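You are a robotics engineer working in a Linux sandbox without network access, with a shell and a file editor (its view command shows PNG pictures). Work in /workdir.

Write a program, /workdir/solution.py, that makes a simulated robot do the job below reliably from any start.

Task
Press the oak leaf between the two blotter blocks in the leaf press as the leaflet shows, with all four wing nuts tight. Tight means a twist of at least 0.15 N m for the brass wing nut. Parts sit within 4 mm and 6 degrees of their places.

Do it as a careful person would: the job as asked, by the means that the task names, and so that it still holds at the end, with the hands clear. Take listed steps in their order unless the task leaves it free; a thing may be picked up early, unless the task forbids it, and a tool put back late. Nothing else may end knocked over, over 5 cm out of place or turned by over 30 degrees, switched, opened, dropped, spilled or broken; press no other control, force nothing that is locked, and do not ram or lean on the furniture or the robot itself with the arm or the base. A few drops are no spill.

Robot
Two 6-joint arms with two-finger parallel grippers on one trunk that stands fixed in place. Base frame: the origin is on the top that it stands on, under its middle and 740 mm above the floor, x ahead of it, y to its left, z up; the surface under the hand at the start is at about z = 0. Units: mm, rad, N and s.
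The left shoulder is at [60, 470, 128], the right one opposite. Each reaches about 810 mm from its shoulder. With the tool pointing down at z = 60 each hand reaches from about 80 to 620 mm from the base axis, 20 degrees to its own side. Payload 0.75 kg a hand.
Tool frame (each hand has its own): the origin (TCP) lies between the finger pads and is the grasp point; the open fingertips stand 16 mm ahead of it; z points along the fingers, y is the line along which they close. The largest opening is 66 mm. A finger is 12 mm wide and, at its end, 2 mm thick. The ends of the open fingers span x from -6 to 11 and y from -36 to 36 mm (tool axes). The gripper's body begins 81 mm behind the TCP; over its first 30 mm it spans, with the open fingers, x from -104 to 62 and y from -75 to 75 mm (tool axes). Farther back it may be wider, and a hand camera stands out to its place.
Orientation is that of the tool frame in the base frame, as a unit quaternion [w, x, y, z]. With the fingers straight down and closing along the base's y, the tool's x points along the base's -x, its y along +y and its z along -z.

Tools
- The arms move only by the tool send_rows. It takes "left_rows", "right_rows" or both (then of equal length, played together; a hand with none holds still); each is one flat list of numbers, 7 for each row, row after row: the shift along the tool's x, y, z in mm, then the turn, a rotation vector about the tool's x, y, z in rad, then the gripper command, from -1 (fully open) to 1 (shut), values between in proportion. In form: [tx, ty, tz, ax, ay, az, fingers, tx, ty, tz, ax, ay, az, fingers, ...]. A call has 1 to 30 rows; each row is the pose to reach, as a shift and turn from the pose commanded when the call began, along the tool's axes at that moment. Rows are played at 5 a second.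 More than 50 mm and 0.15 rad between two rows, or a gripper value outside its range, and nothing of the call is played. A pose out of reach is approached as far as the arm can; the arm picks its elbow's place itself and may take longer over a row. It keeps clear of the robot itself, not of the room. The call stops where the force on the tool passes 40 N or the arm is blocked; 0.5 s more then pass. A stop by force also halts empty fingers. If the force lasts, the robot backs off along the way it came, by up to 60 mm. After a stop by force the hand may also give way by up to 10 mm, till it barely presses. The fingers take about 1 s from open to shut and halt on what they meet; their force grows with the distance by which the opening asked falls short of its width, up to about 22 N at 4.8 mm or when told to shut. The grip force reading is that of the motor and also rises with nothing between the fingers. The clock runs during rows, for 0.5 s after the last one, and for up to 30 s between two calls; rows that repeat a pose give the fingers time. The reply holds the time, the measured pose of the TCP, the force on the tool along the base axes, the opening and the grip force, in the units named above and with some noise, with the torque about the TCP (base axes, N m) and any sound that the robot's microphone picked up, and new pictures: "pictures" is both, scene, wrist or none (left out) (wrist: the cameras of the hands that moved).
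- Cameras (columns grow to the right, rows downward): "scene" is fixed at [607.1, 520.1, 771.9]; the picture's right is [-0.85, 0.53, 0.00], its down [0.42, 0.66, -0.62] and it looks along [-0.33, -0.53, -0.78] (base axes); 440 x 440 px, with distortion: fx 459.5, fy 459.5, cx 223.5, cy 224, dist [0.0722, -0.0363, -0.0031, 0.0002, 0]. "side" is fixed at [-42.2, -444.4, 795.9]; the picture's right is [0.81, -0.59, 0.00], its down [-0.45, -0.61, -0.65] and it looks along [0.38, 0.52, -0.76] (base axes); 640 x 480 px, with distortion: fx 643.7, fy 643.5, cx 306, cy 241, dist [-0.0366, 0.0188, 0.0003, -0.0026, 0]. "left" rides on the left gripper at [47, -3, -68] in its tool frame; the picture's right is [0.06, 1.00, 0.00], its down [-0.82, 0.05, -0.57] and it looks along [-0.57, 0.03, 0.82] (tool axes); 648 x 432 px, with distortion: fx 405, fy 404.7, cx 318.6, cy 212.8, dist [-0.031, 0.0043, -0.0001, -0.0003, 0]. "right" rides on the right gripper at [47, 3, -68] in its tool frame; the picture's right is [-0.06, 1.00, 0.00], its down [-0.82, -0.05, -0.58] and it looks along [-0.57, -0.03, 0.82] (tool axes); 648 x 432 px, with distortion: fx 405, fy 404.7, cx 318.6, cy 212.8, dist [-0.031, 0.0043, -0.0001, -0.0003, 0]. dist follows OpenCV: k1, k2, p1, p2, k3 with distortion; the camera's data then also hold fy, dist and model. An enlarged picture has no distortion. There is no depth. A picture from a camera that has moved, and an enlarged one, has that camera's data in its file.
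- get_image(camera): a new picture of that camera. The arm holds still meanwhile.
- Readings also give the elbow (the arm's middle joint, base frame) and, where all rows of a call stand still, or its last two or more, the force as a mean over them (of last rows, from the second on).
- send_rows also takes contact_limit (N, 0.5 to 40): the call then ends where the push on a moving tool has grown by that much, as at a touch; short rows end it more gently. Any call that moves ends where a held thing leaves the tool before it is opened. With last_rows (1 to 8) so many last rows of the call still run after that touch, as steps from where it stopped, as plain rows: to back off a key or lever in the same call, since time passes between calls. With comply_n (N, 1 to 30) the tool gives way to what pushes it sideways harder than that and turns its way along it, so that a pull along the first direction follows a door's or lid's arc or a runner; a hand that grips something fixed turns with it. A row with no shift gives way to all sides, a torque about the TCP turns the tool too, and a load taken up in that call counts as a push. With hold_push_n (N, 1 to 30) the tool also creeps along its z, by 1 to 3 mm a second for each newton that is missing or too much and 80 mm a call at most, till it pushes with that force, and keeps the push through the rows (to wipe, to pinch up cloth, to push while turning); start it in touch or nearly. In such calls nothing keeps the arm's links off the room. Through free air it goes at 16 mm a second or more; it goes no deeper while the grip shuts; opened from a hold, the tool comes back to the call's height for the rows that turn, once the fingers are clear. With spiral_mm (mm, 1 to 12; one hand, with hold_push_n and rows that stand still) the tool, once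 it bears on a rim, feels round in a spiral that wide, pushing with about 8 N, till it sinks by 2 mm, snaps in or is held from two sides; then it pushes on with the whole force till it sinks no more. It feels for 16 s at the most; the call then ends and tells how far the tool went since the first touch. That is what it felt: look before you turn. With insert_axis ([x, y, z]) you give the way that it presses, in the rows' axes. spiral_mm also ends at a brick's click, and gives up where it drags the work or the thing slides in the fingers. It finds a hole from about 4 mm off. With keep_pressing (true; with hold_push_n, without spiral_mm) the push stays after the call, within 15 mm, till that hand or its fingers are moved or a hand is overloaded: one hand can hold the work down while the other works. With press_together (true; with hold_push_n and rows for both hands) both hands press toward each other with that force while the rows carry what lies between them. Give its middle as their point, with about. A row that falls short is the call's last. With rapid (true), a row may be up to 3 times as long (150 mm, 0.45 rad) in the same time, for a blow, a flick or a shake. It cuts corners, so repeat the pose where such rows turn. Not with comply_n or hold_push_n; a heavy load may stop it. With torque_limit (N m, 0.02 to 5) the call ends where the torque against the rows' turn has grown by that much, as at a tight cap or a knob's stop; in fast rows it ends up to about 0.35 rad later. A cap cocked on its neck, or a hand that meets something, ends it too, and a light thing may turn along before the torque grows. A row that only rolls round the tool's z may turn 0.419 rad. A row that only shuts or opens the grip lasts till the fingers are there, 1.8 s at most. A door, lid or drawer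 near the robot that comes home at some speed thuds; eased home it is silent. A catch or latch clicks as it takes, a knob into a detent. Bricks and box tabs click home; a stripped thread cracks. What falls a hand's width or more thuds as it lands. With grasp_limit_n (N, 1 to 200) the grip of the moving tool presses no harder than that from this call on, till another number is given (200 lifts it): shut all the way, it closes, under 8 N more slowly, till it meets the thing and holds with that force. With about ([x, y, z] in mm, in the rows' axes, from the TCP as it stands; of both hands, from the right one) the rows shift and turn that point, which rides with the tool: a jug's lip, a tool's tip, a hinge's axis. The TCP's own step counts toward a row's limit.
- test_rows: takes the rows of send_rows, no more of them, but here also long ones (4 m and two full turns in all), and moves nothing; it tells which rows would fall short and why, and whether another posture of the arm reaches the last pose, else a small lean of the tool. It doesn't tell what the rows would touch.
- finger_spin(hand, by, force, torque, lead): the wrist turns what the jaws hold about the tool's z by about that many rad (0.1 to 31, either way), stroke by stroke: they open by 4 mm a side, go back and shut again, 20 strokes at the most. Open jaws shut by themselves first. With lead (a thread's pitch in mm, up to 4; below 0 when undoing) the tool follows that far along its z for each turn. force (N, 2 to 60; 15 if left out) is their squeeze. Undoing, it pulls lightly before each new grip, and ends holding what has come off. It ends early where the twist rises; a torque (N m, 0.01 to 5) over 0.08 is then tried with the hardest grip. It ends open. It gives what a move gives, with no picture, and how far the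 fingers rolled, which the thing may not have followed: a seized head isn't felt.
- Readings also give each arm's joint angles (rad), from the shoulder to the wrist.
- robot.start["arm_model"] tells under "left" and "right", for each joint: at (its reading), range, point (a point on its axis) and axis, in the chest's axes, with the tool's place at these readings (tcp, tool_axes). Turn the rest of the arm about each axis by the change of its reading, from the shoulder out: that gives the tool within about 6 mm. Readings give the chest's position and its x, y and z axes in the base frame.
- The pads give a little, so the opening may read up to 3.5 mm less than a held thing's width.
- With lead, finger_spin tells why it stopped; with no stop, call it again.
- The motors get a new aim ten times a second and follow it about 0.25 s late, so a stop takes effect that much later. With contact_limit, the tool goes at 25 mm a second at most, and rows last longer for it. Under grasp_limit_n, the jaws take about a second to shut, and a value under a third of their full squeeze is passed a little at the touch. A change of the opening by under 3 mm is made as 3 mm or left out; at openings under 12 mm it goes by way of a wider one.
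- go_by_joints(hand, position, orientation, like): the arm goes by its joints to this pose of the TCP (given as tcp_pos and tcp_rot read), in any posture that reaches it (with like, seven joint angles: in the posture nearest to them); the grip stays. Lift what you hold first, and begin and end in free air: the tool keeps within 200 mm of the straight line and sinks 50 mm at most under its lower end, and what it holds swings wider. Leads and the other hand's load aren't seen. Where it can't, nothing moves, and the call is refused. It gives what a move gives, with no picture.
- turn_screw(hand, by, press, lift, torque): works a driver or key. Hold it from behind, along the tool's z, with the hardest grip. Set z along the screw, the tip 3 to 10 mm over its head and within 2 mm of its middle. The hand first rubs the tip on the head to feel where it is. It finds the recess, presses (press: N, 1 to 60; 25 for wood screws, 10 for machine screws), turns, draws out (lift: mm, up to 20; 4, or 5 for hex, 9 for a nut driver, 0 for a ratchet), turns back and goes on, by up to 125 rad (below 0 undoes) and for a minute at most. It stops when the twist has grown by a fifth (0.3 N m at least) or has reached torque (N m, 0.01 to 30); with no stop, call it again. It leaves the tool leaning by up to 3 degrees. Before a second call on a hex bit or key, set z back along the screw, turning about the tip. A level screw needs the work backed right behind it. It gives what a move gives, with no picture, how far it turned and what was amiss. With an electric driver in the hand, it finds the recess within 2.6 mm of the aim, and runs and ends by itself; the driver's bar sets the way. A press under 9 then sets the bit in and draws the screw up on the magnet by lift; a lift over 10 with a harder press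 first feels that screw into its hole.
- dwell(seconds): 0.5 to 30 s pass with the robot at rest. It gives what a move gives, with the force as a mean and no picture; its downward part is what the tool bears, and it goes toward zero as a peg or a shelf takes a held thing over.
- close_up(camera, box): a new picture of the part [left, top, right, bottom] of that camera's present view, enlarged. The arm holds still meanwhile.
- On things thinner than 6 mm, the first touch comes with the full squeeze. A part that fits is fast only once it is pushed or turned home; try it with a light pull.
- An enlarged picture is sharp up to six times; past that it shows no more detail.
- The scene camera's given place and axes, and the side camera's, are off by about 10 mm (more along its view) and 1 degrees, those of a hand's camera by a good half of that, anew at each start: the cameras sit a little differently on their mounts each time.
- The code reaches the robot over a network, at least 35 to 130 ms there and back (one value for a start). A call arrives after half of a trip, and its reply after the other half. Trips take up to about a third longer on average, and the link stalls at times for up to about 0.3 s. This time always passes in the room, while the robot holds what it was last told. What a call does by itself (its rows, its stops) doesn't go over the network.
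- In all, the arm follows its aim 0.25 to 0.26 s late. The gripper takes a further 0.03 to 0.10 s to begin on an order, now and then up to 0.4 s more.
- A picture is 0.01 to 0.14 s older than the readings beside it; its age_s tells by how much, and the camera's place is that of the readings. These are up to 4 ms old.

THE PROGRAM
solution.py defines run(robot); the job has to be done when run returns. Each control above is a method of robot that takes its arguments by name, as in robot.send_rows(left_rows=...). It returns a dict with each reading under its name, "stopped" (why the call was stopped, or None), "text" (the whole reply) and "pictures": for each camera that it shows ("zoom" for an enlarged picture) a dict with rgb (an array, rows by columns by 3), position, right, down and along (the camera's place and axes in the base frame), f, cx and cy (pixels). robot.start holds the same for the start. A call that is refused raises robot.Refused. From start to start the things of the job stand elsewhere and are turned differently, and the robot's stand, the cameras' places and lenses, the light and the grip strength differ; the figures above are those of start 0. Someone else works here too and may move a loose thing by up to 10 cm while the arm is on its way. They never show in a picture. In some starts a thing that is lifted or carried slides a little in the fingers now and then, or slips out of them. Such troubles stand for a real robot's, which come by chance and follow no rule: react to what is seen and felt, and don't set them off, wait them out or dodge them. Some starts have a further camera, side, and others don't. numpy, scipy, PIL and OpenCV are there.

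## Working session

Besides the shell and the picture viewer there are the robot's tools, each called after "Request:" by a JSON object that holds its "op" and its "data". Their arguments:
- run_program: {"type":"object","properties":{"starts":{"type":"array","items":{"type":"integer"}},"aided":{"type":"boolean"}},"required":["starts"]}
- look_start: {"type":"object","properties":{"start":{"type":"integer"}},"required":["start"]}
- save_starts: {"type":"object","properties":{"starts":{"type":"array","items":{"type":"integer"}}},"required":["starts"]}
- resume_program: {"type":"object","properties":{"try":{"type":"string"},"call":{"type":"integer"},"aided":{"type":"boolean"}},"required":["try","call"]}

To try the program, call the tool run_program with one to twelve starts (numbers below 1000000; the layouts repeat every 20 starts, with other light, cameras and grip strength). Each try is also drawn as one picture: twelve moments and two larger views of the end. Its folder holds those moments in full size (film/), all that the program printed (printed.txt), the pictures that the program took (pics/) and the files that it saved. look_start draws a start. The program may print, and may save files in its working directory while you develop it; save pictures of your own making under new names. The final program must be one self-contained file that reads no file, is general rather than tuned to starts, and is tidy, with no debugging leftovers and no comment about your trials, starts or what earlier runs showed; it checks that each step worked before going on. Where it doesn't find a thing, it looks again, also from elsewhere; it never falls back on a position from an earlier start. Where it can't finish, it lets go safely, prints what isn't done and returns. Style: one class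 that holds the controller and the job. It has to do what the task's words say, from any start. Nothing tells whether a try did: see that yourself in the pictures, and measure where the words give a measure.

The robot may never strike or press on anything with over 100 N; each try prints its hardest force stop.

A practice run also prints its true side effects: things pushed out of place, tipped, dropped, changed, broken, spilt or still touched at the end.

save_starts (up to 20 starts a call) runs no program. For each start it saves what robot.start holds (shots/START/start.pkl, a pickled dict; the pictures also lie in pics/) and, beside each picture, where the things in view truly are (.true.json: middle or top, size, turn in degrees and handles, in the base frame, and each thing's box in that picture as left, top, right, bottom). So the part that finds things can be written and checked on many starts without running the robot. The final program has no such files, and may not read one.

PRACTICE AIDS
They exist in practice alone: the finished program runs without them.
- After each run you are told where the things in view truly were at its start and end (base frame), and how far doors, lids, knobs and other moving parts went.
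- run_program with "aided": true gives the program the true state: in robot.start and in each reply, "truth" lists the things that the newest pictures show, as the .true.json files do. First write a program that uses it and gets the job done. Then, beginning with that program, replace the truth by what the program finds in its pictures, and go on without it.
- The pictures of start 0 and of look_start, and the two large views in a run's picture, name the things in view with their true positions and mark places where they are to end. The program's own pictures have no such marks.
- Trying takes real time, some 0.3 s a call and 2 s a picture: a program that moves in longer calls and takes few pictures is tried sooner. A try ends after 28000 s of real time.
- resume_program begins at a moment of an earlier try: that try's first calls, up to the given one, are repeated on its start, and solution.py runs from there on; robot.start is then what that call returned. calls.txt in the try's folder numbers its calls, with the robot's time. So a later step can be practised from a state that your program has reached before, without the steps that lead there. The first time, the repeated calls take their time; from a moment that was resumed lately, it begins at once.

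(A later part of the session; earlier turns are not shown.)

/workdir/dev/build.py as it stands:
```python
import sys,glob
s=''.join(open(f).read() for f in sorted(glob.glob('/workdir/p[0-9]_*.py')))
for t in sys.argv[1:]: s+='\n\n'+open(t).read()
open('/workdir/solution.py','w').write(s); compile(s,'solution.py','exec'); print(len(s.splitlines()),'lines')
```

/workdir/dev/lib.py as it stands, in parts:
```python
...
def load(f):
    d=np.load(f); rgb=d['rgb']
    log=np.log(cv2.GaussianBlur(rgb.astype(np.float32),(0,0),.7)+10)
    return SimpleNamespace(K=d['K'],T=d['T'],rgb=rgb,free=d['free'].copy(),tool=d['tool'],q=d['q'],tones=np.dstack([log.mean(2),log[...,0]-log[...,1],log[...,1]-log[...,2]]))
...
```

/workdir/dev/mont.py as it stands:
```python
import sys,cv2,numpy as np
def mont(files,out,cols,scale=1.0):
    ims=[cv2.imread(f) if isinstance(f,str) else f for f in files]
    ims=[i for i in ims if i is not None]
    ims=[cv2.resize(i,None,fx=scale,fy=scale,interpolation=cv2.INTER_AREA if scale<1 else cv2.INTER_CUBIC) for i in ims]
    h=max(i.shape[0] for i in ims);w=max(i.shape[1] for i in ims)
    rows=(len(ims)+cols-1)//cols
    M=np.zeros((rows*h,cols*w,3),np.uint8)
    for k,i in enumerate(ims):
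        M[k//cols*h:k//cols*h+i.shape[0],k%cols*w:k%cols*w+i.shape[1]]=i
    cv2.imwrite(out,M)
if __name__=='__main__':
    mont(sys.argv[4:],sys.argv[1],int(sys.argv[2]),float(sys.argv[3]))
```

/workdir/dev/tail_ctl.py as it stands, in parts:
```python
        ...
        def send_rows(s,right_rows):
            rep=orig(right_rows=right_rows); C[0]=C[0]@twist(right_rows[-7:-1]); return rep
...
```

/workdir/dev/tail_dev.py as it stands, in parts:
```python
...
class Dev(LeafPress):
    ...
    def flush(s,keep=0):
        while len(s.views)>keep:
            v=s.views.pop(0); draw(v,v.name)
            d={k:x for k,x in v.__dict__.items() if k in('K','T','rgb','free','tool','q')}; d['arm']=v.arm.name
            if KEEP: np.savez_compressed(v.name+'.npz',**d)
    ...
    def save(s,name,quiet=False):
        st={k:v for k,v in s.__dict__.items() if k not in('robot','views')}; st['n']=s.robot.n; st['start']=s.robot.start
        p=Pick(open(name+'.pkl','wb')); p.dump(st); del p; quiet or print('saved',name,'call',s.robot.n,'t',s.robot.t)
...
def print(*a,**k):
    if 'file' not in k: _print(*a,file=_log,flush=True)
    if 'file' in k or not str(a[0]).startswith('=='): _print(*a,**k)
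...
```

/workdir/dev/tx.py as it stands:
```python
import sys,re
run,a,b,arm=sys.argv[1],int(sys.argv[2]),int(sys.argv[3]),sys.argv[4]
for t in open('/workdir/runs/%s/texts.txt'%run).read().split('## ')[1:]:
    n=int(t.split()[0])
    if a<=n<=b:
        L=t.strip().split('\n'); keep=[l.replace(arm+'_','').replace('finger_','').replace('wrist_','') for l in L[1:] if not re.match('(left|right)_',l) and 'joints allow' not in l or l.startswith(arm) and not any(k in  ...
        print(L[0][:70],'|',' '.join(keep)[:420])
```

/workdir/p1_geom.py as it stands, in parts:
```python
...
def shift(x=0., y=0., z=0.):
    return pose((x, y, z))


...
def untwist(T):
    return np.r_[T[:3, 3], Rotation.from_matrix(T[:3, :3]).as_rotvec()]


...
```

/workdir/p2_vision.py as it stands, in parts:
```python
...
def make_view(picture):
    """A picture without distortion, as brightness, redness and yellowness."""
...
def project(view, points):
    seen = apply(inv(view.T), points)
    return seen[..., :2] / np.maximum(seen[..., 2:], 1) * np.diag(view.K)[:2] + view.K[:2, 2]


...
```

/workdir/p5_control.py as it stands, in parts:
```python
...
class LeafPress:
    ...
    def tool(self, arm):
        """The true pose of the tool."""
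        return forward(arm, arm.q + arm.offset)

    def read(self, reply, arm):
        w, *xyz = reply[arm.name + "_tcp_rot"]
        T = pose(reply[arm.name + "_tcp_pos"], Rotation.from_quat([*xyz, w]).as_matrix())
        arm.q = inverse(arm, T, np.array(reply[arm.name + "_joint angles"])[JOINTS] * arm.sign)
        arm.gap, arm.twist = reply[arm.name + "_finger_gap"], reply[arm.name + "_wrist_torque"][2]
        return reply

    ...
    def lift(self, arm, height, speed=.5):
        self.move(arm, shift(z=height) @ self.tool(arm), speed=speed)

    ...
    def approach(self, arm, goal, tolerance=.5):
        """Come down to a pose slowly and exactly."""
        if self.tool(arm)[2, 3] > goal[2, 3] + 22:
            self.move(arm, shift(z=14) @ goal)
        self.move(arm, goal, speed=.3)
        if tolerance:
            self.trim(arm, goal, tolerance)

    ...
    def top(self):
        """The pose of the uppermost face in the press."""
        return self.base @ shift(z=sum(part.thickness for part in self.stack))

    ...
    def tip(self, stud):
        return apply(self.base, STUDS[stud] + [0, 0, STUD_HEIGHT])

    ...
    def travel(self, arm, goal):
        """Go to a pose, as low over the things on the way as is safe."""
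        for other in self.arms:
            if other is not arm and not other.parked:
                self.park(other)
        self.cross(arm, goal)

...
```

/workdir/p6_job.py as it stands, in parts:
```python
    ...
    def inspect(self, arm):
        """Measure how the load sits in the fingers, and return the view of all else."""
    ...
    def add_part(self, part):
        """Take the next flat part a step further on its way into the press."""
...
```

```bash
cd /workdir && grep -n "==" runs/046_start7/log.txt | tail -5; tail -n +$(grep -n "== add_nut" runs/046_start7/log.txt | head -1 | cut -d: -f1) runs/046_start7/log.txt | head -90
```

```text
113:== run_down [2] call 303 t 547 real 636 cpu 81
140:== add_nut [] call 395 t 685 real 793 cpu 87
147:== add_nut [] call 415 t 715 real 821 cpu 88
157:== add_nut [] call 445 t 761 real 874 cpu 95
169:== add_nut [] call 470 t 802 real 922 cpu 103
== add_nut [] call 237 t 431 real 496 cpu 71
  nut? 0.88 0.95 [ 314.82 -202.08   14.53   -8.01  106.46]
  nut? 0.95 0.95 [ 393.77 -303.66   14.16   88.02   90.67]
  nut? 0.93 0.94 [ 327.15 -289.58   17.76   88.55    1.35]
  nut? 0.94 0.93 [ 400.29 -211.13   19.2    88.86    0.62]
nut [ 314.82 -202.08   14.53   -8.01  106.46] []
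  nut? 0.92 0.95 [ 315.31 -200.75   16.08   -9.02  107.25]
 at [ 0.98  0.04 -3.95]
 gap 35.3 35.8
 held wing nut 1.0 [ 0.66 -0.05 -1.3  -1.4   0.86  2.51] 35.3
 stand [ 306.64  -90.65   75.28 -111.18   10.  ] [319.   -96.02  85.82 157.05 102.  ] (array([ 0.59,  0.87,  1.22,  1.08,  1.93, -2.23]), np.float64(1.081769354258114))
 held wing nut 0.94 [-0.07 -0.65  0.23 -3.76 -0.18 -1.1 ] 35.3
 put [-0.39  0.82 -0.63  0.21 -0.16 -0.14]
== add_nut [] call 264 t 482 real 557 cpu 77
nut [ 306.64  -90.65   73.98 -111.18    0.  ] ['right']
  nut? 0.97 0.97 [311.2  -91.91  72.87  70.93   1.3 ]
  nut? 0.98 0.96 [309.58 -91.68  72.54  70.66   0.66]
 at [0.34 0.01 1.32]
 gap 35.3 35.8
 held wing nut 0.92 [-0.11 -0.53  0.98  0.93  0.98  0.1 ] 35.3
 held wing nut 0.98 [-0.07 -0.25  0.43 -0.03 -0.44  0.09] 35.3
 press 0.65 105 [-1.29 -0.84 -0.   -0.08]
 held wing nut 0.98 [-0.    0.11 -0.19 -0.06  0.06  0.  ] 35.3
 press 0.62 95 [1.04 0.73 0.   0.05]
 stud 2 0.88 [-0.21  1.    0.03]
 hover [-0.55  0.87 -3.    0.13 -0.01  0.27]
 sunk [-0.56  0.65  0.22 -0.06 -0.18  0.27]
 held wing nut 0.93 [ 0.11  0.06 -1.24 -0.39 -0.3   0.46] 35.3
 rolled [-1.31 -0.04 -2.59] 35.3 5.191747193227494
== run_down [2] call 303 t 547 real 636 cpu 81
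  see 0.89 [ 0.31  0.58 -0.02 -0.76  1.   -0.39] high 4.98 turned 5.20
  see 0.93 [ 0.38  0.04 -0.08 -0.58  0.71  0.03] high 4.90 turned 5.20
  turn 4.10 20.3 None 0.07
  see 0.99 [ 0.24 -0.68 -0.14  0.3  -0.15 -0.48] high 4.11 turned 9.31
  turn 3.15 20.3 None 0.04
  see 0.96 [ 0.16 -0.19  0.14 -0.34 -0.17  5.89] high 3.75 turned 12.35
  centre [-0.06  0.23  0.77  0.19  0.12 -5.88]
  turn 3.24 20.3 None 0.01
  see 0.96 [ 0.05 -0.02  0.05  0.51 -0.01  6.7 ] high 3.29 turned 15.47
  centre [-0.15 -0.    1.51  0.1  -0.01 -6.36]
  turn 3.26 20.3 None 0.05
  see 0.97 [ 0.22 -0.07  0.05 -0.34  0.06 -0.29] high 2.82 turned 18.73
  turn 3.14 20.3 None 0.04
  see 0.94 [ 0.29  0.04  0.02  0.36 -0.14 -0.74] high 2.34 turned 21.89
  turn 3.14 20.3 None -0.01
  see 0.94 [ 0.43 -0.08 -0.29 -0.16  0.22  0.48] high 1.55 turned 25.02
  turn 3.13 20.3 None 0.0
  see 0.94 [ 0.13 -0.03  0.4   0.31  0.22 -1.63] high 1.45 turned 28.17
  turn 3.15 20.3 None 0.06
  see 0.95 [ 0.06 -0.19 -0.23 -0.41  0.26  3.66] high 0.73 turned 31.26
  centre [-0.61  1.22  2.58 -0.23  0.17 -4.06]
  turn 3.17 20.3 None 0.02
  see 0.95 [-0.25 -0.15  0.06  0.34 -0.25 -1.19] high 0.29 turned 34.45
  centre [-0.3   1.19 -2.41  0.09 -0.18  1.14]
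  turn 0.73 20.3 None 0.01
  see 0.96 [ 0.26 -0.39 -0.01  0.69 -0.55  6.99] high 0.16 turned 35.06
== add_nut [] call 395 t 685 real 793 cpu 87
nut [ 393.77 -303.66   14.16   88.02   90.67] []
  nut? 0.99 0.77 [ 392.38 -302.49   16.53   91.36   92.59]
 at [ 0.07  0.3  -1.01]
 gap 35.3 35.8
Trying again: the right arm was stopped: stopped in row 3 (right hand): the held thing left the tool; the commanded pose is now the measured one
 find press 0.82 186 [266.6  -48.7   29.98 173.79   0.  ]
== add_nut [] call 415 t 715 real 821 cpu 88
  nut? 0.94 0.93 [ 407.49 -301.56   15.33   80.06  114.68]
  nut? 0.94 0.87 [ 327.3  -288.85   17.37   87.73    1.75]
nut [ 407.49 -301.56   15.33   80.06  114.68] []
  nut? 0.93 0.95 [ 406.33 -300.7    14.44   81.67  114.86]
 at [ 0.46  0.01 -1.62]
 gap 35.3 35.8
 held wing nut 0.94 [-0.25  0.56 -0.8  -0.24 -0.2  -0.04] 35.3
Trying again: there is no room to stand a wing nut on the top plate
 find press 0.8 173 [266.67 -48.87  29.98 173.81   0.  ]
== add_nut [] call 445 t 761 real 874 cpu 95
  nut? 0.95 0.97 [ 407.67 -301.03   15.43   80.64  114.61]
  nut? 0.85 0.92 [ 327.55 -289.06   18.68   88.62    2.05]
  nut? 0.94 0.98 [ 400.37 -210.94   19.62   88.35    1.37]
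nut [ 407.67 -301.03   15.43   80.64  114.61] []
  nut? 0.94 0.96 [ 406.6  -300.56   14.52   82.03  114.8 ]
 at [ 0.42  0.37 -1.76]
 gap 35.3 35.8
 held wing nut 0.97 [ 0.7   0.46 -0.79  0.69  0.93 -0.67] 35.3
Trying again: there is no room to stand a wing nut on the top plate
Trying again: the right arm was stopped: stopped in row 7 (right hand): the held thing left the tool; the commanded pose is now the measured one
 find press 0.79 171 [266.59 -48.85  29.98 173.8    0.  ]
== add_nut [] call 470 t 802 real 922 cpu 103
  nut? 0.66 0.84 [ 436.45 -308.14   14.09    2.59  132.72]
  nut? 0.95 0.93 [ 327.16 -288.55   18.18   88.58    1.87]
nut [ 436.45 -308.14   14.09    2.59  132.72] []
Trying again: a wing nut lies out of reach
```

```bash
cd /workdir && tail -n +169 runs/046_start7/log.txt | head -20; grep -n "out of reach" runs/046_start7/texts.txt | head -3; grep -n -B12 -A12 "out of reach" runs/046_start7/texts.txt | head -90
```

```text
== add_nut [] call 470 t 802 real 922 cpu 103
  nut? 0.66 0.84 [ 436.45 -308.14   14.09    2.59  132.72]
  nut? 0.95 0.93 [ 327.16 -288.55   18.18   88.58    1.87]
nut [ 436.45 -308.14   14.09    2.59  132.72] []
Trying again: a wing nut lies out of reach
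Trying again: the right arm was stopped: out of reach
Trying again: the right arm was stopped: out of reach
Trying again: the right arm was stopped: out of reach
Trying again: the right arm was stopped: out of reach
Trying again: the right arm was stopped: out of reach
Trying again: the right arm was stopped: out of reach
Trying again: the right arm was stopped: out of reach
Trying again: the right arm was stopped: out of reach
Trying again: the right arm was stopped: out of reach
Trying again: the right arm was stopped: out of reach
Trying again: the right arm was stopped: out of reach
Trying again: the right arm was stopped: out of reach
Trying again: the right arm was stopped: out of reach
Trying again: the right arm was stopped: out of reach
Trying again: the right arm was stopped: out of reach
7129:right hand out of reach, approached as far as the arm can: row 3 (row 3: joint 5 at its end (1 is at the shoulder); short by 5.0 mm and 0.0 rad)
7201:right hand out of reach, approached as far as the arm can: row 3 (row 3: joint 5 at its end (1 is at the shoulder); short by 7.0 mm and 0.0 rad)
7273:right hand out of reach, approached as far as the arm can: row 2 (row 2: joint 5 at its end (1 is at the shoulder); short by 4.0 mm and 0.0 rad)
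7117-left_force: [-0.3, -0.6, -0.3]
7118-left_wrist_torque: [-0.01, -0.02, -0.01]
7119-left_finger_gap: 65.3
7120-left_finger_force: 0.0
7121-left_joint angles: [0.55, -0.372, 0.0, 2.039, 0.021, 1.484, 0.543]
7122-right_tcp_pos: [415.5, -302.4, 234.1]
7123-right_tcp_rot: [-0.292, 0.154, 0.944, 0.007]
7124-right_force: [-13.9, -4.3, -6.0]
7125-right_wrist_torque: [-0.01, -0.33, -0.12]
7126-right_finger_gap: 66.1
7127-right_finger_force: 0.1
7128-right_joint angles: [0.307, 0.473, 0.0, 0.991, 0.328, 2.189, 0.749]
7129:right hand out of reach, approached as far as the arm can: row 3 (row 3: joint 5 at its end (1 is at the shoulder); short by 5.0 mm and 0.0 rad)
7130-right joints allow a turn about the tool's z of: [2.269, -3.665]
7131-## 479 go_by_joints {'hand': 'right', 'position': [414.6211889542616, -302.67772941540073, 242.98832633445036], 'orientation': [-0.28045224184125256, 0.15269844449951486, 0.947557754677432, 0.012807288718052508], 'like': [0.3060962894275614, 0.45349218512048256, 0.0, 0.9849111638615604, 0.3288799141272941, 2.1858675782924957, 0.7502684746336283]} [] 
7132-time: 816.3
7133-left_tcp_pos: [265.4, 339.5, 200.7]
7134-left_tcp_rot: [-0.009, 0.002, 1.0, -0.006]
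7135-left_force: [0.4, -0.9, -0.1]
7136-left_wrist_torque: [0.0, 0.01, 0.02]
7137-left_finger_gap: 65.3
7138-left_finger_force: 0.1
7139-left_joint angles: [0.55, -0.372, 0.0, 2.039, 0.021, 1.484, 0.543]
7140-right_tcp_pos: [415.5, -302.4, 234.1]
7141-right_tcp_rot: [-0.292, 0.154, 0.944, 0.006]
--
7189-left_force: [0.2, -0.5, -0.2]
7190-left_wrist_torque: [0.0, -0.03, -0.02]
7191-left_finger_gap: 65.3
7192-left_finger_force: 0.0
7193-left_joint angles: [0.55, -0.372, 0.0, 2.039, 0.021, 1.484, 0.543]
7194-right_tcp_pos: [418.1, -303.1, 236.1]
7195-right_tcp_rot: [-0.288, 0.158, 0.944, 0.009]
7196-right_force: [-7.8, -1.3, -2.9]
7197-right_wrist_torque: [-0.1, -0.05, -0.01]
7198-right_finger_gap: 66.1
7199-right_finger_force: 0.1
7200-right_joint angles: [0.302, 0.478, 0.0, 0.976, 0.332, 2.19, 0.756]
7201:right hand out of reach, approached as far as the arm can: row 3 (row 3: joint 5 at its end (1 is at the shoulder); short by 7.0 mm and 0.0 rad)
7202-right joints allow a turn about the tool's z of: [2.269, -3.665]
7203-## 483 go_by_joints {'hand': 'right', 'position': [417.16006768170837, -303.39295745435163, 245.042825103139], 'orientation': [-0.27658154913113897, 0.15678340760855744, 0.9479988595468009, 0.014824711694779499], 'like': [0.30213701690727296, 0.4572899593840745, 0.0, 0.9690071561784075, 0.3301519388945053, 2.188449509714215, 0.7572329323950393]} [] 
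7204-time: 820.4
7205-left_tcp_pos: [265.4, 339.5, 200.7]
7206-left_tcp_rot: [-0.009, 0.002, 1.0, -0.006]
7207-left_force: [-0.3, 0.5, 0.1]
7208-left_wrist_torque: [-0.01, -0.02, -0.01]
7209-left_finger_gap: 65.3
7210-left_finger_force: 0.1
7211-left_joint angles: [0.55, -0.372, 0.0, 2.039, 0.021, 1.484, 0.543]
7212-right_tcp_pos: [418.2, -303.0, 236.2]
7213-right_tcp_rot: [-0.288, 0.157, 0.944, 0.009]
--
7261-left_force: [-0.5, 0.2, 0.4]
7262-left_wrist_torque: [-0.02, 0.0, -0.03]
7263-left_finger_gap: 65.3
7264-left_finger_force: 0.0
7265-left_joint angles: [0.55, -0.372, 0.0, 2.039, 0.021, 1.484, 0.543]
7266-right_tcp_pos: [419.3, -303.2, 237.2]
7267-right_tcp_rot: [-0.285, 0.157, 0.945, 0.01]
7268-right_force: [-13.3, -3.9, -5.5]
7269-right_wrist_torque: [0.17, -0.13, -0.04]
7270-right_finger_gap: 66.1
7271-right_finger_force: 0.0
7272-right_joint angles: [0.302, 0.476, 0.0, 0.97, 0.33, 2.19, 0.756]
7273:right hand out of reach, approached as far as the arm can: row 2 (row 2: joint 5 at its end (1 is at the shoulder); short by 4.0 mm and 0.0 rad)
7274-right joints allow a turn about the tool's z of: [2.269, -3.665]
7275-## 487 go_by_joints {'hand': 'right', 'position': [418.32889535039845, -303.5022086503253, 246.17022363376776], 'orientation': [-0.2735770952430908, 0.15579349138819826, 0.9490173427053836, 0.01581278735203042], 'like': [0.30170091813355493, 0.4586380191634336, 0.0, 0.9608311368513838, 0.32850967681095083, 2.1892072735313546, 0.7548793094045239]} [] 
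7276-time: 824.4
7277-left_tcp_pos: [265.4, 339.5, 200.7]
7278-left_tcp_rot: [-0.009, 0.002, 1.0, -0.006]
7279-left_force: [-0.1, -0.2, 0.4]
7280-left_wrist_torque: [0.03, -0.03, -0.03]
7281-left_finger_gap: 65.3
7282-left_finger_force: 0.0
7283-left_joint angles: [0.55, -0.372, 0.0, 2.039, 0.021, 1.484, 0.543]
7284-right_tcp_pos: [419.3, -303.2, 237.3]
7285-right_tcp_rot: [-0.285, 0.157, 0.945, 0.01]
--
7333-left_force: [0.1, 0.0, 0.8]
7334-left_wrist_torque: [0.0, 0.01, 0.0]
7335-left_finger_gap: 65.3
7336-left_finger_force: 0.0
7337-left_joint angles: [0.55, -0.372, 0.0, 2.039, 0.021, 1.484, 0.543]
7338-right_tcp_pos: [420.2, -302.9, 238.1]
7339-right_tcp_rot: [-0.283, 0.157, 0.946, 0.011]
7340-right_force: [-13.0, -3.6, -6.4]
7341-right_wrist_torque: [0.18, -0.15, 0.0]
7342-right_finger_gap: 66.1
7343-right_finger_force: 0.0
7344-right_joint angles: [0.302, 0.478, 0.0, 0.962, 0.33, 2.19, 0.756]
```

```bash
cd /workdir && ls runs/046_start6/ | head -80; python3 dev/tx.py 046_start6 150 170 right
```

```text
c0.pkl
c109.pkl
c141.pkl
c183.pkl
c193.pkl
c231.pkl
c241.pkl
c277.pkl
c287.pkl
c32.pkl
c325.pkl
c335.pkl
c371.pkl
c381.pkl
c41.pkl
c421.pkl
c431.pkl
c469.pkl
c479.pkl
c73.pkl
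calls.txt
film
film.png
log.txt
pics
printed.txt
solution.py
texts.txt
v009.jpg
v009.npz
v012.jpg
v012.npz
v014.jpg
v014.npz
v016.jpg
v016.npz
v018.jpg
v018.npz
v020.jpg
v020.npz
v024.jpg
v024.npz
v026.jpg
v026.npz
v028.jpg
v028.npz
v030.jpg
v030.npz
v032.jpg
v032.npz
v035.jpg
v035.npz
v037.jpg
v037.npz
v039.jpg
v039.npz
v041.jpg
v041.npz
v043.jpg
v043.npz
v045.jpg
v045.npz
v060.jpg
v060.npz
v062.jpg
v062.npz
v073.jpg
v073.npz
v075.jpg
v075.npz
v077.jpg
v077.npz
v092.jpg
v092.npz
v094.jpg
v094.npz
v109.jpg
v109.npz
v111.jpg
v111.npz
150 send_rows {} [2]  | time: 272.0 tcp_pos: [230.4, -256.8, 110.6] force: [6.5, 7.4, 0.9] torque: [-0.17, 0.28, -0.02] gap: 42.0 force: 0.0
151 send_rows {} [3]  | time: 273.2 tcp_pos: [229.5, -258.8, 81.3] force: [0.3, 0.7, 5.1] torque: [-0.28, 0.08, 0.03] gap: 42.0 force: 0.0
152 send_rows {} [3]  | time: 274.5 tcp_pos: [230.4, -260.1, 67.8] force: [0.6, 1.0, 5.5] torque: [-0.12, 0.25, -0.02] gap: 42.0 force: 0.0
153 send_rows {} [1]  | time: 275.3 tcp_pos: [229.9, -259.7, 67.5] force: [-0.1, -1.3, -1.7] torque: [0.07, -0.17, 0.03] gap: 42.0 force: 0.1
154 send_rows {} [2]  | time: 276.4 tcp_pos: [229.9, -259.6, 67.6] force: [-1.3, 0.0, -3.2] torque: [0.05, -0.15, 0.04] gap: 42.0 force: 0.1
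155 send_rows {'grasp_limit_n': 200} [2]  | time: 277.7 tcp_pos: [230.0, -259.7, 67.7] force: [-0.5, -0.8, -0.7] torque: [0.23, -0.07, -0.04] gap: 31.1 force: 32.8
156 send_rows {} [3]  | time: 278.9 tcp_pos: [230.6, -258.6, 89.9] force: [2.2, 0.3, -10.3] torque: [0.24, -0.21, 0.04] gap: 31.1 force: 33.0
157 send_rows {} [18]  | time: 283.3 tcp_pos: [254.5, -8.7, 136.5] force: [-6.8, -16.3, -6.2] torque: [0.28, 0.04, 0.0] gap: 31.1 force: 32.9
158 get_image {'camera': 'right'} []  | taken
159 send_rows {} [4]  | time: 285.4 tcp_pos: [253.8, -7.8, 131.5] force: [-6.9, -16.8, -6.3] torque: [0.31, -0.01, 0.04] gap: 31.1 force: 33.1
160 send_rows {} [1]  | time: 286.3 tcp_pos: [253.8, -7.3, 132.0] force: [5.8, 12.6, -0.9] torque: [-0.29, 0.1, 0.0] gap: 31.1 force: 33.2
161 send_rows {} [2]  | time: 287.3 tcp_pos: [253.8, -7.4, 132.0] force: [4.7, 11.0, -0.8] torque: [-0.31, 0.09, 0.0] gap: 31.1 force: 33.2
162 send_rows {} [1]  | time: 288.2 tcp_pos: [253.8, -7.3, 131.5] force: [6.8, 14.8, 0.4] torque: [-0.29, 0.1, 0.0] gap: 31.1 force: 33.4
163 send_rows {} [2]  | time: 289.3 tcp_pos: [253.8, -7.3, 131.5] force: [6.5, 12.6, 0.6] torque: [-0.29, 0.07, -0.01] gap: 31.1 force: 33.3
164 send_rows {} [1]  | time: 290.2 tcp_pos: [253.7, -7.4, 131.5] force: [4.8, 11.7, 0.0] torque: [-0.3, 0.08, -0.04] gap: 31.1 force: 32.7
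165 send_rows {} [2]  | time: 291.3 tcp_pos: [253.7, -7.4, 131.6] force: [2.1, 4.0, -1.9] torque: [-0.14, 0.0, -0.01] gap: 31.1 force: 33.1
166 send_rows {} [4]  | time: 292.7 tcp_pos: [253.2, -6.3, 125.6] force: [4.4, 10.5, 12.3] torque: [-0.45, 0.04, 0.03] gap: 31.1 force: 32.7
167 send_rows {} [6]  | time: 294.6 tcp_pos: [253.1, -6.5, 125.1] force: [-2.6, -3.7, 19.5] torque: [-0.28, 0.07, 0.1] gap: 31.1 force: 32.6
168 go_by_joints {'hand': 'right', 'position': [254.0041517613541, -4. | time: 295.5 tcp_pos: [253.1, -6.5, 125.1] force: [2.4, 5.1, -3.2] torque: [-0.08, 0.07, -0.05] gap: 31.1 force: 32.6
169 send_rows {} [2]  | time: 296.6 tcp_pos: [253.2, -6.5, 130.7] force: [-2.6, -6.6, -7.4] torque: [0.28, -0.09, -0.01] gap: 31.1 force: 32.8
170 send_rows {} [19]  | time: 301.2 tcp_pos: [229.2, -260.2, 99.9] force: [-0.4, 1.0, 2.9] torque: [-0.19, 0.24, 0.0] gap: 31.1 force: 33.2
```

```bash
cd /workdir && ls runs/046_start6/v*.jpg | tr '\n' ' ' | sed 's#runs/046_start6/##g'; python3 dev/mont.py /tmp/m.png 2 1 runs/046_start6/v143.jpg runs/046_start6/v149.jpg runs/046_start6/v158.jpg runs/046_start6/v208.jpg 2>&1 | tail -1
```

```text
v009.jpg v012.jpg v014.jpg v016.jpg v018.jpg v020.jpg v024.jpg v026.jpg v028.jpg v030.jpg v032.jpg v035.jpg v037.jpg v039.jpg v041.jpg v043.jpg v045.jpg v060.jpg v062.jpg v073.jpg v075.jpg v077.jpg v092.jpg v094.jpg v109.jpg v111.jpg v113.jpg v122.jpg v124.jpg v141.jpg v145.jpg v147.jpg v149.jpg v158.jpg v183.jpg v187.jpg v189.jpg v191.jpg v193.jpg v195.jpg v197.jpg v199.jpg v208.jpg v231.jpg v235.jpg v237.jpg v239.jpg v241.jpg v243.jpg v245.jpg v247.jpg v256.jpg v277.jpg v281.jpg v283.jpg v285.jpg v287.jpg v289.jpg v291.jpg v293.jpg v302.jpg v325.jpg v329.jpg v331.jpg v333.jpg v335.jpg v337.jpg v339.jpg v341.jpg v350.jpg v371.jpg v375.jpg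 v377.jpg v379.jpg v381.jpg v383.jpg v385.jpg v387.jpg v396.jpg v421.jpg v425.jpg v427.jpg v429.jpg v431.jpg v433.jpg v435.jpg v437.jpg v446.jpg v469.jpg v473.jpg v475.jpg v477.jpg v479.jpg v481.jpg v483.jpg v485.jpg v494.jpg v521.jpg [ WARN:0@0.020] global loadsave.cpp:275 findDecoder imread_('runs/046_start6/v143.jpg'): can't open/read file: check file path/integrity
```

View /workdir/runs/046_start6/film.png

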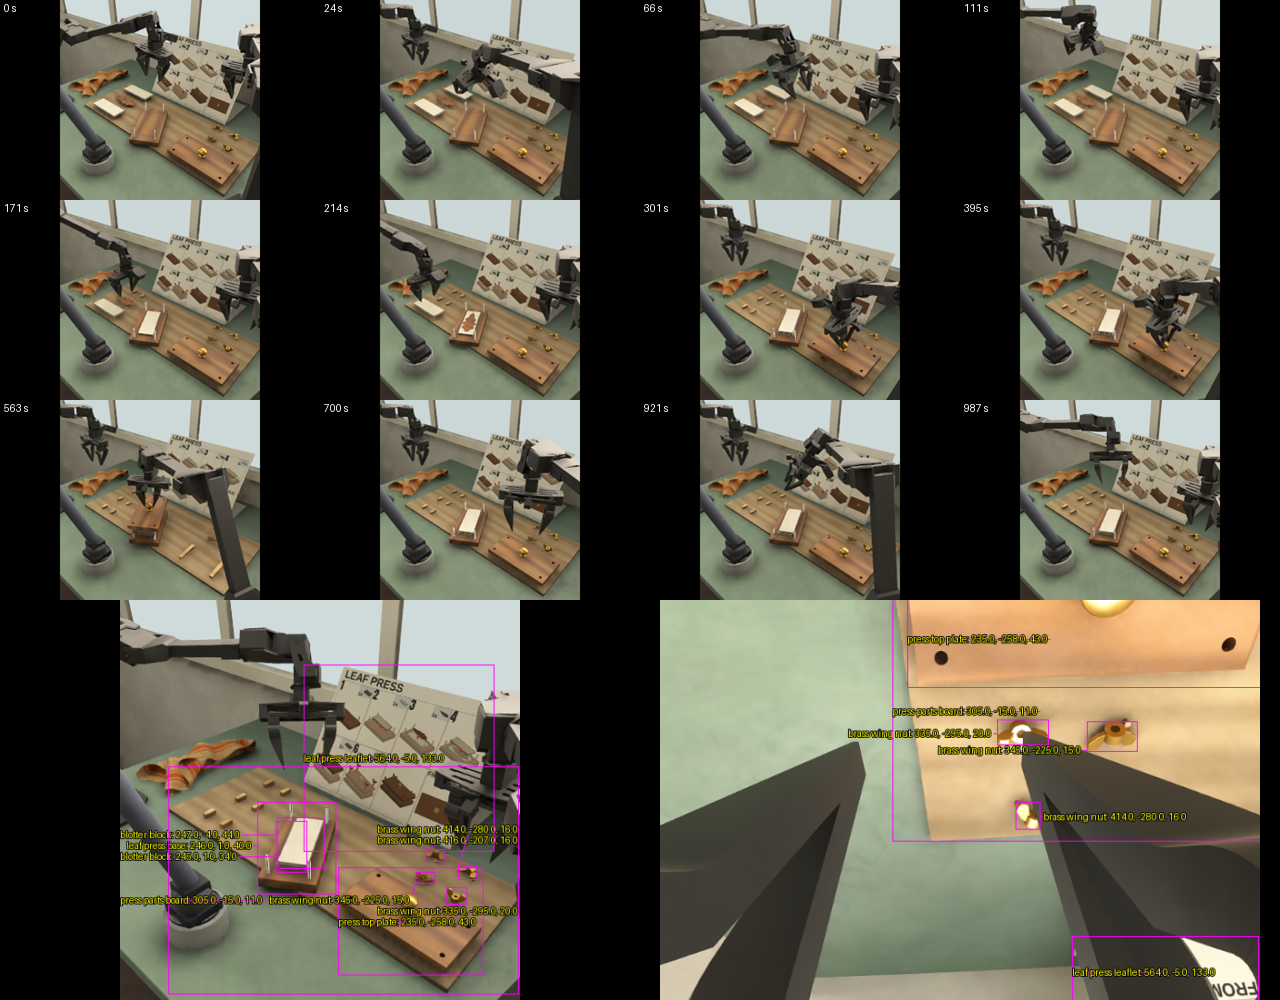

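```bash
cd /workdir && python3 dev/mont.py /tmp/m.png 2 1 runs/046_start6/v145.jpg runs/046_start6/v149.jpg runs/046_start6/v158.jpg runs/046_start6/v350.jpg 2>&1 | tail -1; grep -A8 "refit" runs/046_start{0,18,7,10,11}/log.txt | grep -E "top plate| over| in | seat"
```

```text
runs/046_start0/log.txt- held top plate 0.84 [ 0.02 -0.18 -0.56 -0.34 -0.48 -0.24] 31.4
runs/046_start0/log.txt- over [-0.41 -0.06 23.72 -0.01  0.16  0.1 ]
runs/046_start0/log.txt- in [-0.75 -0.53 12.27 -0.22  0.41  0.01]
runs/046_start0/log.txt- seat [-0.39  0.38 -0.75 -0.11  0.29 -0.09]
runs/046_start18/log.txt-Trying again: the left arm was stopped: stopped in row 8 (left hand): the held thing left the tool; the commanded pose is now the measured one
runs/046_start18/log.txt- held top plate 0.82 [-0.27 -0.32 -0.22  0.2  -0.4  -0.15] 31.2
runs/046_start18/log.txt- over [ 0.22  0.72 27.27 -0.33 -0.21  0.03]
runs/046_start18/log.txt- in [-0.47  0.13 16.87 -0.68 -0.12  0.11]
runs/046_start18/log.txt- seat [-0.45  1.07  2.16 -0.15 -0.17 -0.09]
runs/046_start7/log.txt- held top plate 0.87 [ 1.12  0.09 -2.03  0.19 -0.54 -0.15] 31.1
runs/046_start7/log.txt- over [ 0.36 -0.11 26.6  -0.02 -0.18 -0.1 ]
runs/046_start7/log.txt- in [-0.37 -0.4  16.72 -0.14 -0.08 -0.16]
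runs/046_start7/log.txt- seat [-0.43  0.12  2.16 -0.15  0.01 -0.14]
runs/046_start10/log.txt- held top plate 0.79 [ 0.02  0.45 -0.42 -0.2  -0.62 -0.02] 31.3
runs/046_start10/log.txt- over [ 0.53 -0.19 27.12 -0.13 -0.04  0.03]
runs/046_start10/log.txt- in [ 0.12 -0.56 20.3  -0.42  0.12  0.14]
runs/046_start10/log.txt- seat [ 0.35  0.55  1.1   0.09 -0.05  0.27]
runs/046_start11/log.txt-Trying again: the left arm was stopped: stopped in row 5 (left hand): the held thing left the tool; the commanded pose is now the measured one
runs/046_start11/log.txt-Trying again: the left arm was stopped: stopped in row 17 (left hand): the held thing left the tool; the commanded pose is now the measured one
runs/046_start11/log.txt- held top plate 0.79 [ 0.06  0.08  0.25  0.29 -0.49 -0.17] 31.2
runs/046_start11/log.txt- over [-0.01  0.28 24.77 -0.02 -0.44 -0.07]
runs/046_start11/log.txt- in [-0.44  0.26 13.93 -0.04 -0.68 -0.11]
runs/046_start11/log.txt- seat [-2.07  0.62 -0.02  0.02  0.13  0.21]
```

View /tmp/m.png

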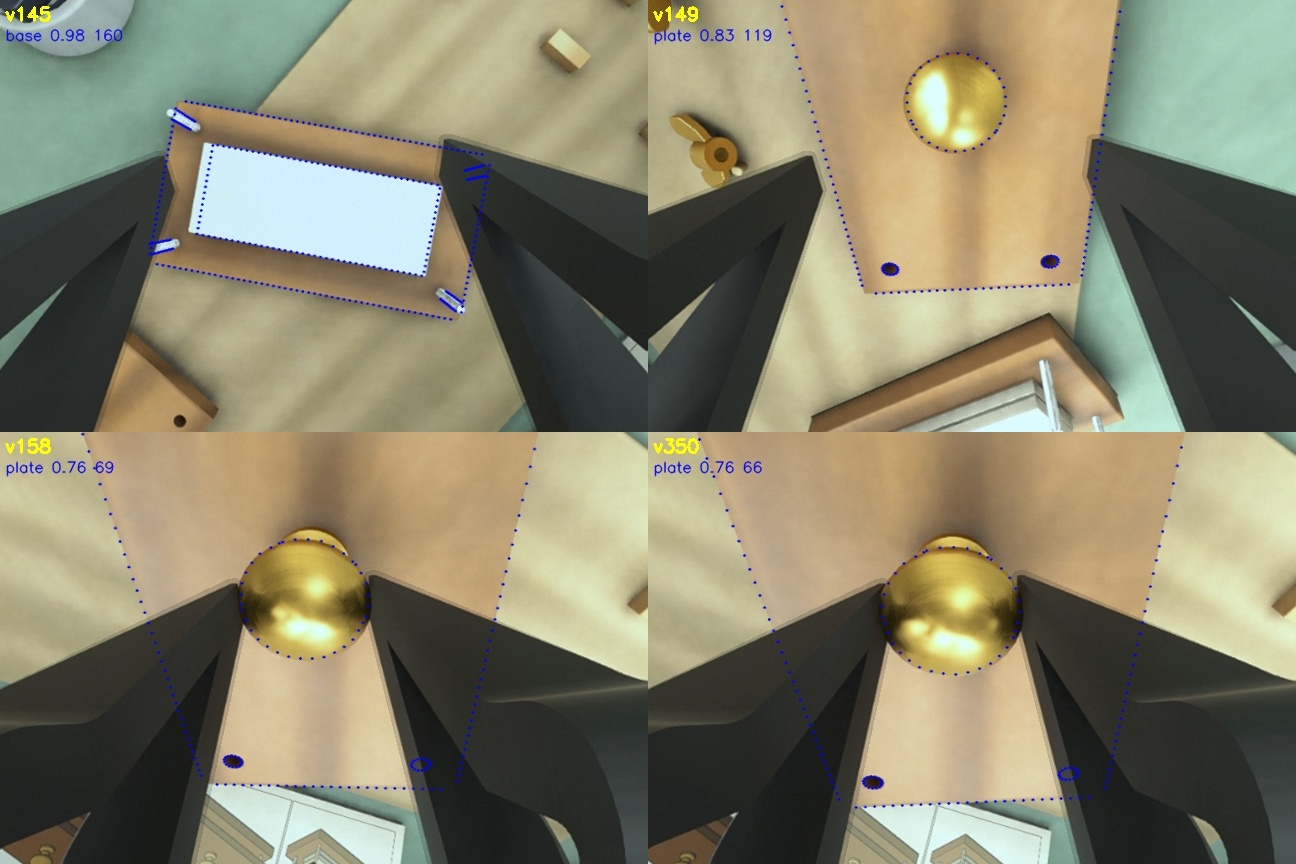

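```bash
cd /workdir && ls runs/046_start6/film runs/046_start6/pics | head -40; cat dev/lib.py; grep -E " over| in | seat" runs/046_start6/log.txt; grep -n "time: 56[0-9]" runs/046_start6/texts.txt; cat runs/046_start6/calls.txt | sed -n 300,315p
```

```text
runs/046_start6/film:
00_0s.png
01_24s.png
02_66s.png
03_111s.png
04_171s.png
05_214s.png
06_301s.png
07_395s.png
08_563s.png
09_700s.png
10_921s.png
11_987s.png

runs/046_start6/pics:
000_left.json
000_left.png
000_right.json
000_right.png
000_scene.json
000_scene.png
000_side.json
000_side.png
003_left.json
003_left.png
007_right.json
007_right.png
011_left.json
011_left.png
015_right.json
015_right.png
018_right.json
018_right.png
021_right.json
021_right.png
024_right.json
024_right.png
027_right.json
027_right.png
034_left.json
import sys,pickle,json,glob,os; sys.path.insert(0,'/workdir/dev')
from mont import mont
exec(compile(''.join(open(f).read() for f in sorted(glob.glob('/workdir/p[0-9]_*.py'))),'/workdir/solution.py','exec'))
np.set_printoptions(precision=2,suppress=True,linewidth=180)
def quat(q): return Rotation.from_quat([q[1],q[2],q[3],q[0]]).as_matrix()
def draw(v,items,info=None,scale=1):
    im=cv2.resize(v.rgb[:,:,::-1].copy(),None,fx=scale,fy=scale,interpolation=cv2.INTER_CUBIC)
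    for (T,model),col in zip(items,[(255,0,0),(0,0,255),(0,160,0),(255,0,255)]*9):
      for E,*_ in model(apply(inv(T),v.T[:3,3])):
        if len(E):
            for u in project(v,apply(T,E[:,:3])).clip(-999,9999): cv2.circle(im,tuple(np.round(((u+.5)*scale-.5)*16).astype(int)),12,col,-1,cv2.LINE_AA,4)
    if info: cv2.putText(im,info,(5,20),0,.6,(0,0,255),2)
    return im
def load(f):
    d=np.load(f); rgb=d['rgb']
    log=np.log(cv2.GaussianBlur(rgb.astype(np.float32),(0,0),.7)+10)
    return SimpleNamespace(K=d['K'],T=d['T'],rgb=rgb,free=d['free'].copy(),tool=d['tool'],q=d['q'],tones=np.dstack([log.mean(2),log[...,0]-log[...,1],log[...,1]-log[...,2]]))
class Unpick(pickle.Unpickler):
    def persistent_load(s,n): return globals()[n]
def state(f): return Unpick(open('/workdir/runs/'+f+'.pkl','rb')).load()
def show(T): return np.r_[T[:3,3],np.degrees([yaw_of(T),tilt_of(T)])]

def LOG(*a): print(*a,flush=True)
 over [ 0.3   0.01 27.54  0.34 -0.1  -0.05]
 in [ 0.58  1.45 21.56  0.64 -0.3   0.01]
 seat [ 1.2   1.6  21.27  0.92 -1.44  0.12]
Trying again: the top plate did not go over the studs
 over [-0.33 -0.09 25.22 -0.11  0.08  0.13]
 in [-0.51 -0.75 19.64 -0.14 -0.03  0.18]
 seat [ 0.12 -0.3  19.28  0.36 -0.77  0.09]
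Trying again: the top plate did not go over the studs
 over [-0.36 -0.06 27.15  0.06  0.09 -0.2 ]
 in [ 0.18  0.52 20.6   0.09 -0.27 -0.24]
 seat [ 0.73  0.91 20.36  0.87 -1.21  0.04]
Trying again: the top plate did not go over the studs
 over [ 0.04 -0.28 26.58 -0.27 -0.3  -0.03]
 in [ 0.25  0.01 20.4  -0.08 -0.47  0.03]
 seat [ 0.84  0.36 20.23  0.41 -1.21  0.18]
Trying again: the top plate did not go over the studs
 over [ 0.27 -0.44 27.02 -0.37 -0.37  0.28]
 in [ 0.11 -0.73 20.12 -0.27 -0.4   0.34]
 seat [ 0.28 -0.22 19.4   0.29 -0.92  0.38]
Trying again: the top plate did not go over the studs
 over [ 0.18 -0.34 27.82 -0.22 -0.28  0.03]
 in [-0.1  -0.2  19.72 -0.11 -0.31  0.1 ]
 seat [ 0.19  0.1  19.11  0.56 -0.86  0.14]
Trying again: the top plate did not go over the studs
 over [-0.14 -0.49 26.34 -0.26 -0.03  0.11]
 in [-0.29 -0.61 19.57  0.04 -0.23  0.05]
 seat [ 0.21 -0.17 19.31  0.64 -1.    0.2 ]
Trying again: the top plate did not go over the studs
 over [-0.1  -0.21 25.84 -0.26 -0.16  0.05]
 in [ 1.36 -0.44 21.19 -0.24 -0.52 -0.04]
 seat [ 1.85 -0.08 21.    0.5  -1.21  0.14]
Trying again: the top plate did not go over the studs
4304:time: 560.5
4323:time: 562.6
4340:time: 563.4
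4357:time: 564.5
4376:time: 565.4
4393:time: 566.5
4412:time: 568.0
4429:time: 569.8
300 556.1 s send_rows
301 560.5 s send_rows
302 560.6 s get_image
303 562.6 s send_rows
304 563.4 s send_rows
305 564.5 s send_rows
306 565.4 s send_rows
307 566.5 s send_rows
308 568.0 s send_rows
309 569.8 s send_rows
310 570.7 s go_by_joints
311 571.8 s send_rows
312 576.4 s send_rows
313 577.4 s send_rows
314 578.7 s send_rows
315 579.5 s send_rows
```

```bash
cd /workdir && cat > /tmp/a.py <<'E'
exec(open('/workdir/dev/lib.py').read())
from PIL import Image
j=json.load(open('runs/046_start6/pics/000_side.json')); print(j.keys())
im=np.array(Image.open('runs/046_start6/film/08_563s.png').convert('RGB')); print(im.shape)
cv2.imwrite('/tmp/m.png',cv2.resize(im[:,:,::-1],None,fx=2,fy=2,interpolation=cv2.INTER_CUBIC))
E
python3 /tmp/a.py
```

```text
dict_keys(['position', 'right', 'down', 'along', 'f', 'cx', 'cy', 'fy', 'dist', 'model', 'age_s'])
(400, 640, 3)
```

View /tmp/m.png

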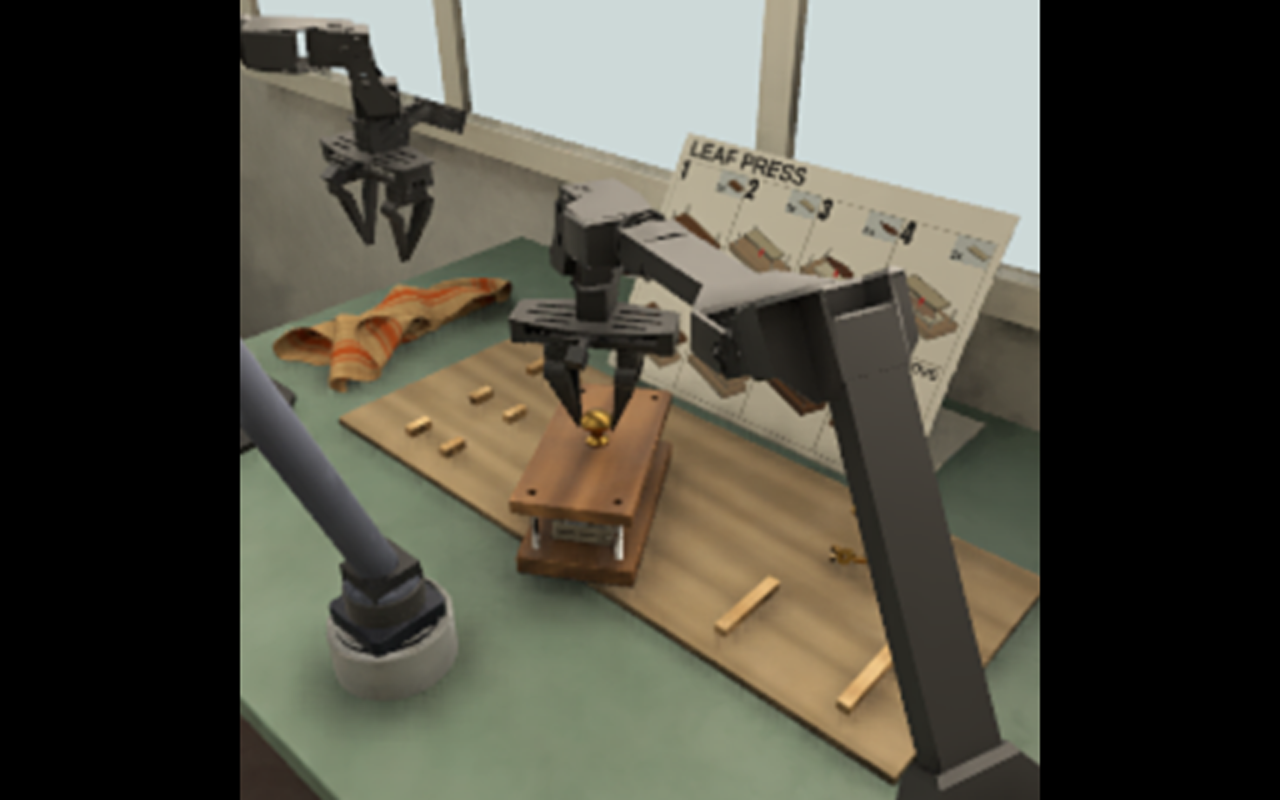

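```bash
cd /workdir && cat > dev/tail_a.py <<'E'
def zooms(J,tag):
    for cam in ('scene','side'):
        p=J.robot.start['pictures'].get(cam)
        if p is None: continue
        v=make_view(p); c=project(v,J.base[:3,3]+[0,0,25]); h=75 if cam=='scene' else 110
        z=J.robot.close_up(camera=cam,box=[int(c[0]-h),int(c[1]-h),int(c[0]+h),int(c[1]+h)])['pictures']['zoom']
        pickle.dump(z,open('z_%s_%s.pkl'%(tag,cam),'wb'))
def run(robot):
    J=Dev.load(robot,'046_start6/c141')
    def close(arm,plate):
        seat, studs = J.top() @ plate.place, J.tip(0)[2] - J.top()[2, 3]
        J.travel(arm, shift(z=studs + 16) @ seat @ inv(plate.held))
        J.inspect(arm)
        J.approach(arm, shift(z=studs + 5) @ seat @ inv(plate.held), .4)
        print(" over", untwist(inv(seat) @ J.tool(arm) @ plate.held) * [1, 1, 1, 57, 57, 57])
        J.lift(arm,-8,.15)
        print(" in", untwist(inv(seat) @ J.tool(arm) @ plate.held) * [1, 1, 1, 57, 57, 57])
        zooms(J,'a'); J.save('hover')
        r=J.robot.send_rows(right_rows=[0,0,0,0,0,0,1]*3,hold_push_n=6,spiral_mm=6,insert_axis=(-J.tool(arm)[2,:3]).tolist())
        J.read(r,arm); print(r['text'][-900:])
        print(" spiral", untwist(inv(seat) @ J.tool(arm) @ plate.held) * [1, 1, 1, 57, 57, 57])
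        zooms(J,'b')
    J.close=close
    try: J.add_part(J.parts[3])
    finally: J.flush()
E
python3 dev/build.py dev/tail_dev.py dev/tail_a.py
```

```text
1746 lines
```

Request:
{"op": "resume_program", "data": {"try": "046_start6", "call": 141}}

```text
start 6: the program crashed; ended at 296 s after 31 calls; force stops 0; side effects: press top is still touched; picture: runs/047_start6/film.png
truly, at the start (base frame, mm): leaf press base middle [245.0, -1.0, 40.0], turned 31.0 degrees; blotter block middle [210.0, 220.0, 26.0], turned -90.0 degrees; blotter block middle [390.0, 220.0, 26.0], turned -90.0 degrees; orange oak leaf middle [300.0, 225.0, 22.0], turned -90.0 degrees; press top plate middle [230.0, -255.0, 43.0], turned -90.0 degrees; brass wing nut middle [345.0, -225.0, 15.0], turned 95.0 degrees; brass wing nut middle [416.0, -207.0, 16.0], turned -70.0 degrees; brass wing nut middle [335.0, -295.0, 20.0], turned -90.0 degrees; brass wing nut middle [414.0, -280.0, 16.0], turned -104.0 degrees; press parts board middle [305.0, -15.0, 11.0], turned -90.0 degrees; leaf press leaflet middle [564.0, -5.0, 133.0], turned -91.0 degrees
truly, at the end (base frame, mm): leaf press base middle [245.0, -1.0, 40.0], turned 31.0 degrees; blotter block middle [244.0, -2.0, 44.0], turned -149.0 degrees; blotter block middle [244.0, -1.0, 34.0], turned -149.0 degrees; orange oak leaf middle [248.0, 1.0, 39.0], turned -149.0 degrees; press top plate middle [246.0, 0.0, 92.0], turned -149.0 degrees; brass wing nut middle [345.0, -225.0, 15.0], turned 95.0 degrees; brass wing nut middle [416.0, -207.0, 16.0], turned -70.0 degrees; brass wing nut middle [335.0, -295.0, 20.0], turned -90.0 degrees; brass wing nut middle [414.0, -280.0, 16.0], turned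 -104.0 degrees; press parts board middle [305.0, -15.0, 11.0], turned -90.0 degrees; striped runner middle [341.0, 479.0, 15.0], its own corners [[341.0, 455.0, 1.0], [194.0, 528.0, 25.0], [211.0, 397.0, 1.0], [498.0, 447.0, 1.0]], 25% lying open; leaf press leaflet middle [564.0, -5.0, 133.0], turned -91.0 degrees
 over [-0.96 -0.14 27.01  0.12  0.4  -0.18]
 in [-0.94 -0.1  18.33  0.09  0.3   0.02]
Traceback (most recent call last):
  File "solution.py", line 1745, in run
    try: J.add_part(J.parts[3])
         ~~~~~~~~~~^^^^^^^^^^^^
  File "solution.py", line 1280, in add_part
    (self.close if arm is self.right else self.lay)(arm, part)
    ~~~~~~~~~~~~~~~~~~~~~~~~~~~~~~~~~~~~~~~~~~~~~~~^^^^^^^^^^^
  File "solution.py", line 1739, in close
    zooms(J,'a'); J.save('hover')
                  ~~~~~~^^^^^^^^^
  File "solution.py", line 1704, in save
    p=Pick(open(name+'.pkl','wb')); p.dump(st); del p; quiet or print('saved',name,'call',s.robot.n,'t',s.robot.t)
                                    ~~~~~~^^^^
AttributeError: Can't get local object 'run.<locals>.close'
```

```bash
cd /workdir && cat > /tmp/a.py <<'E'
exec(open('/workdir/dev/lib.py').read())
d=sys.argv[1]; tag=sys.argv[2]
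vs=[make_view(pickle.load(open(f'runs/{d}/z_{tag}_{c}.pkl','rb'))) for c in ('scene','side')]
print([v.rgb.shape for v in vs])
mont_=[cv2.resize(v.rgb[:,:,::-1],(760,760)) for v in vs]
cv2.imwrite('/tmp/m.png',np.hstack(mont_))
E
python3 /tmp/a.py 047_start6 a
```

```text
[(440, 440, 3), (480, 640, 3)]
```

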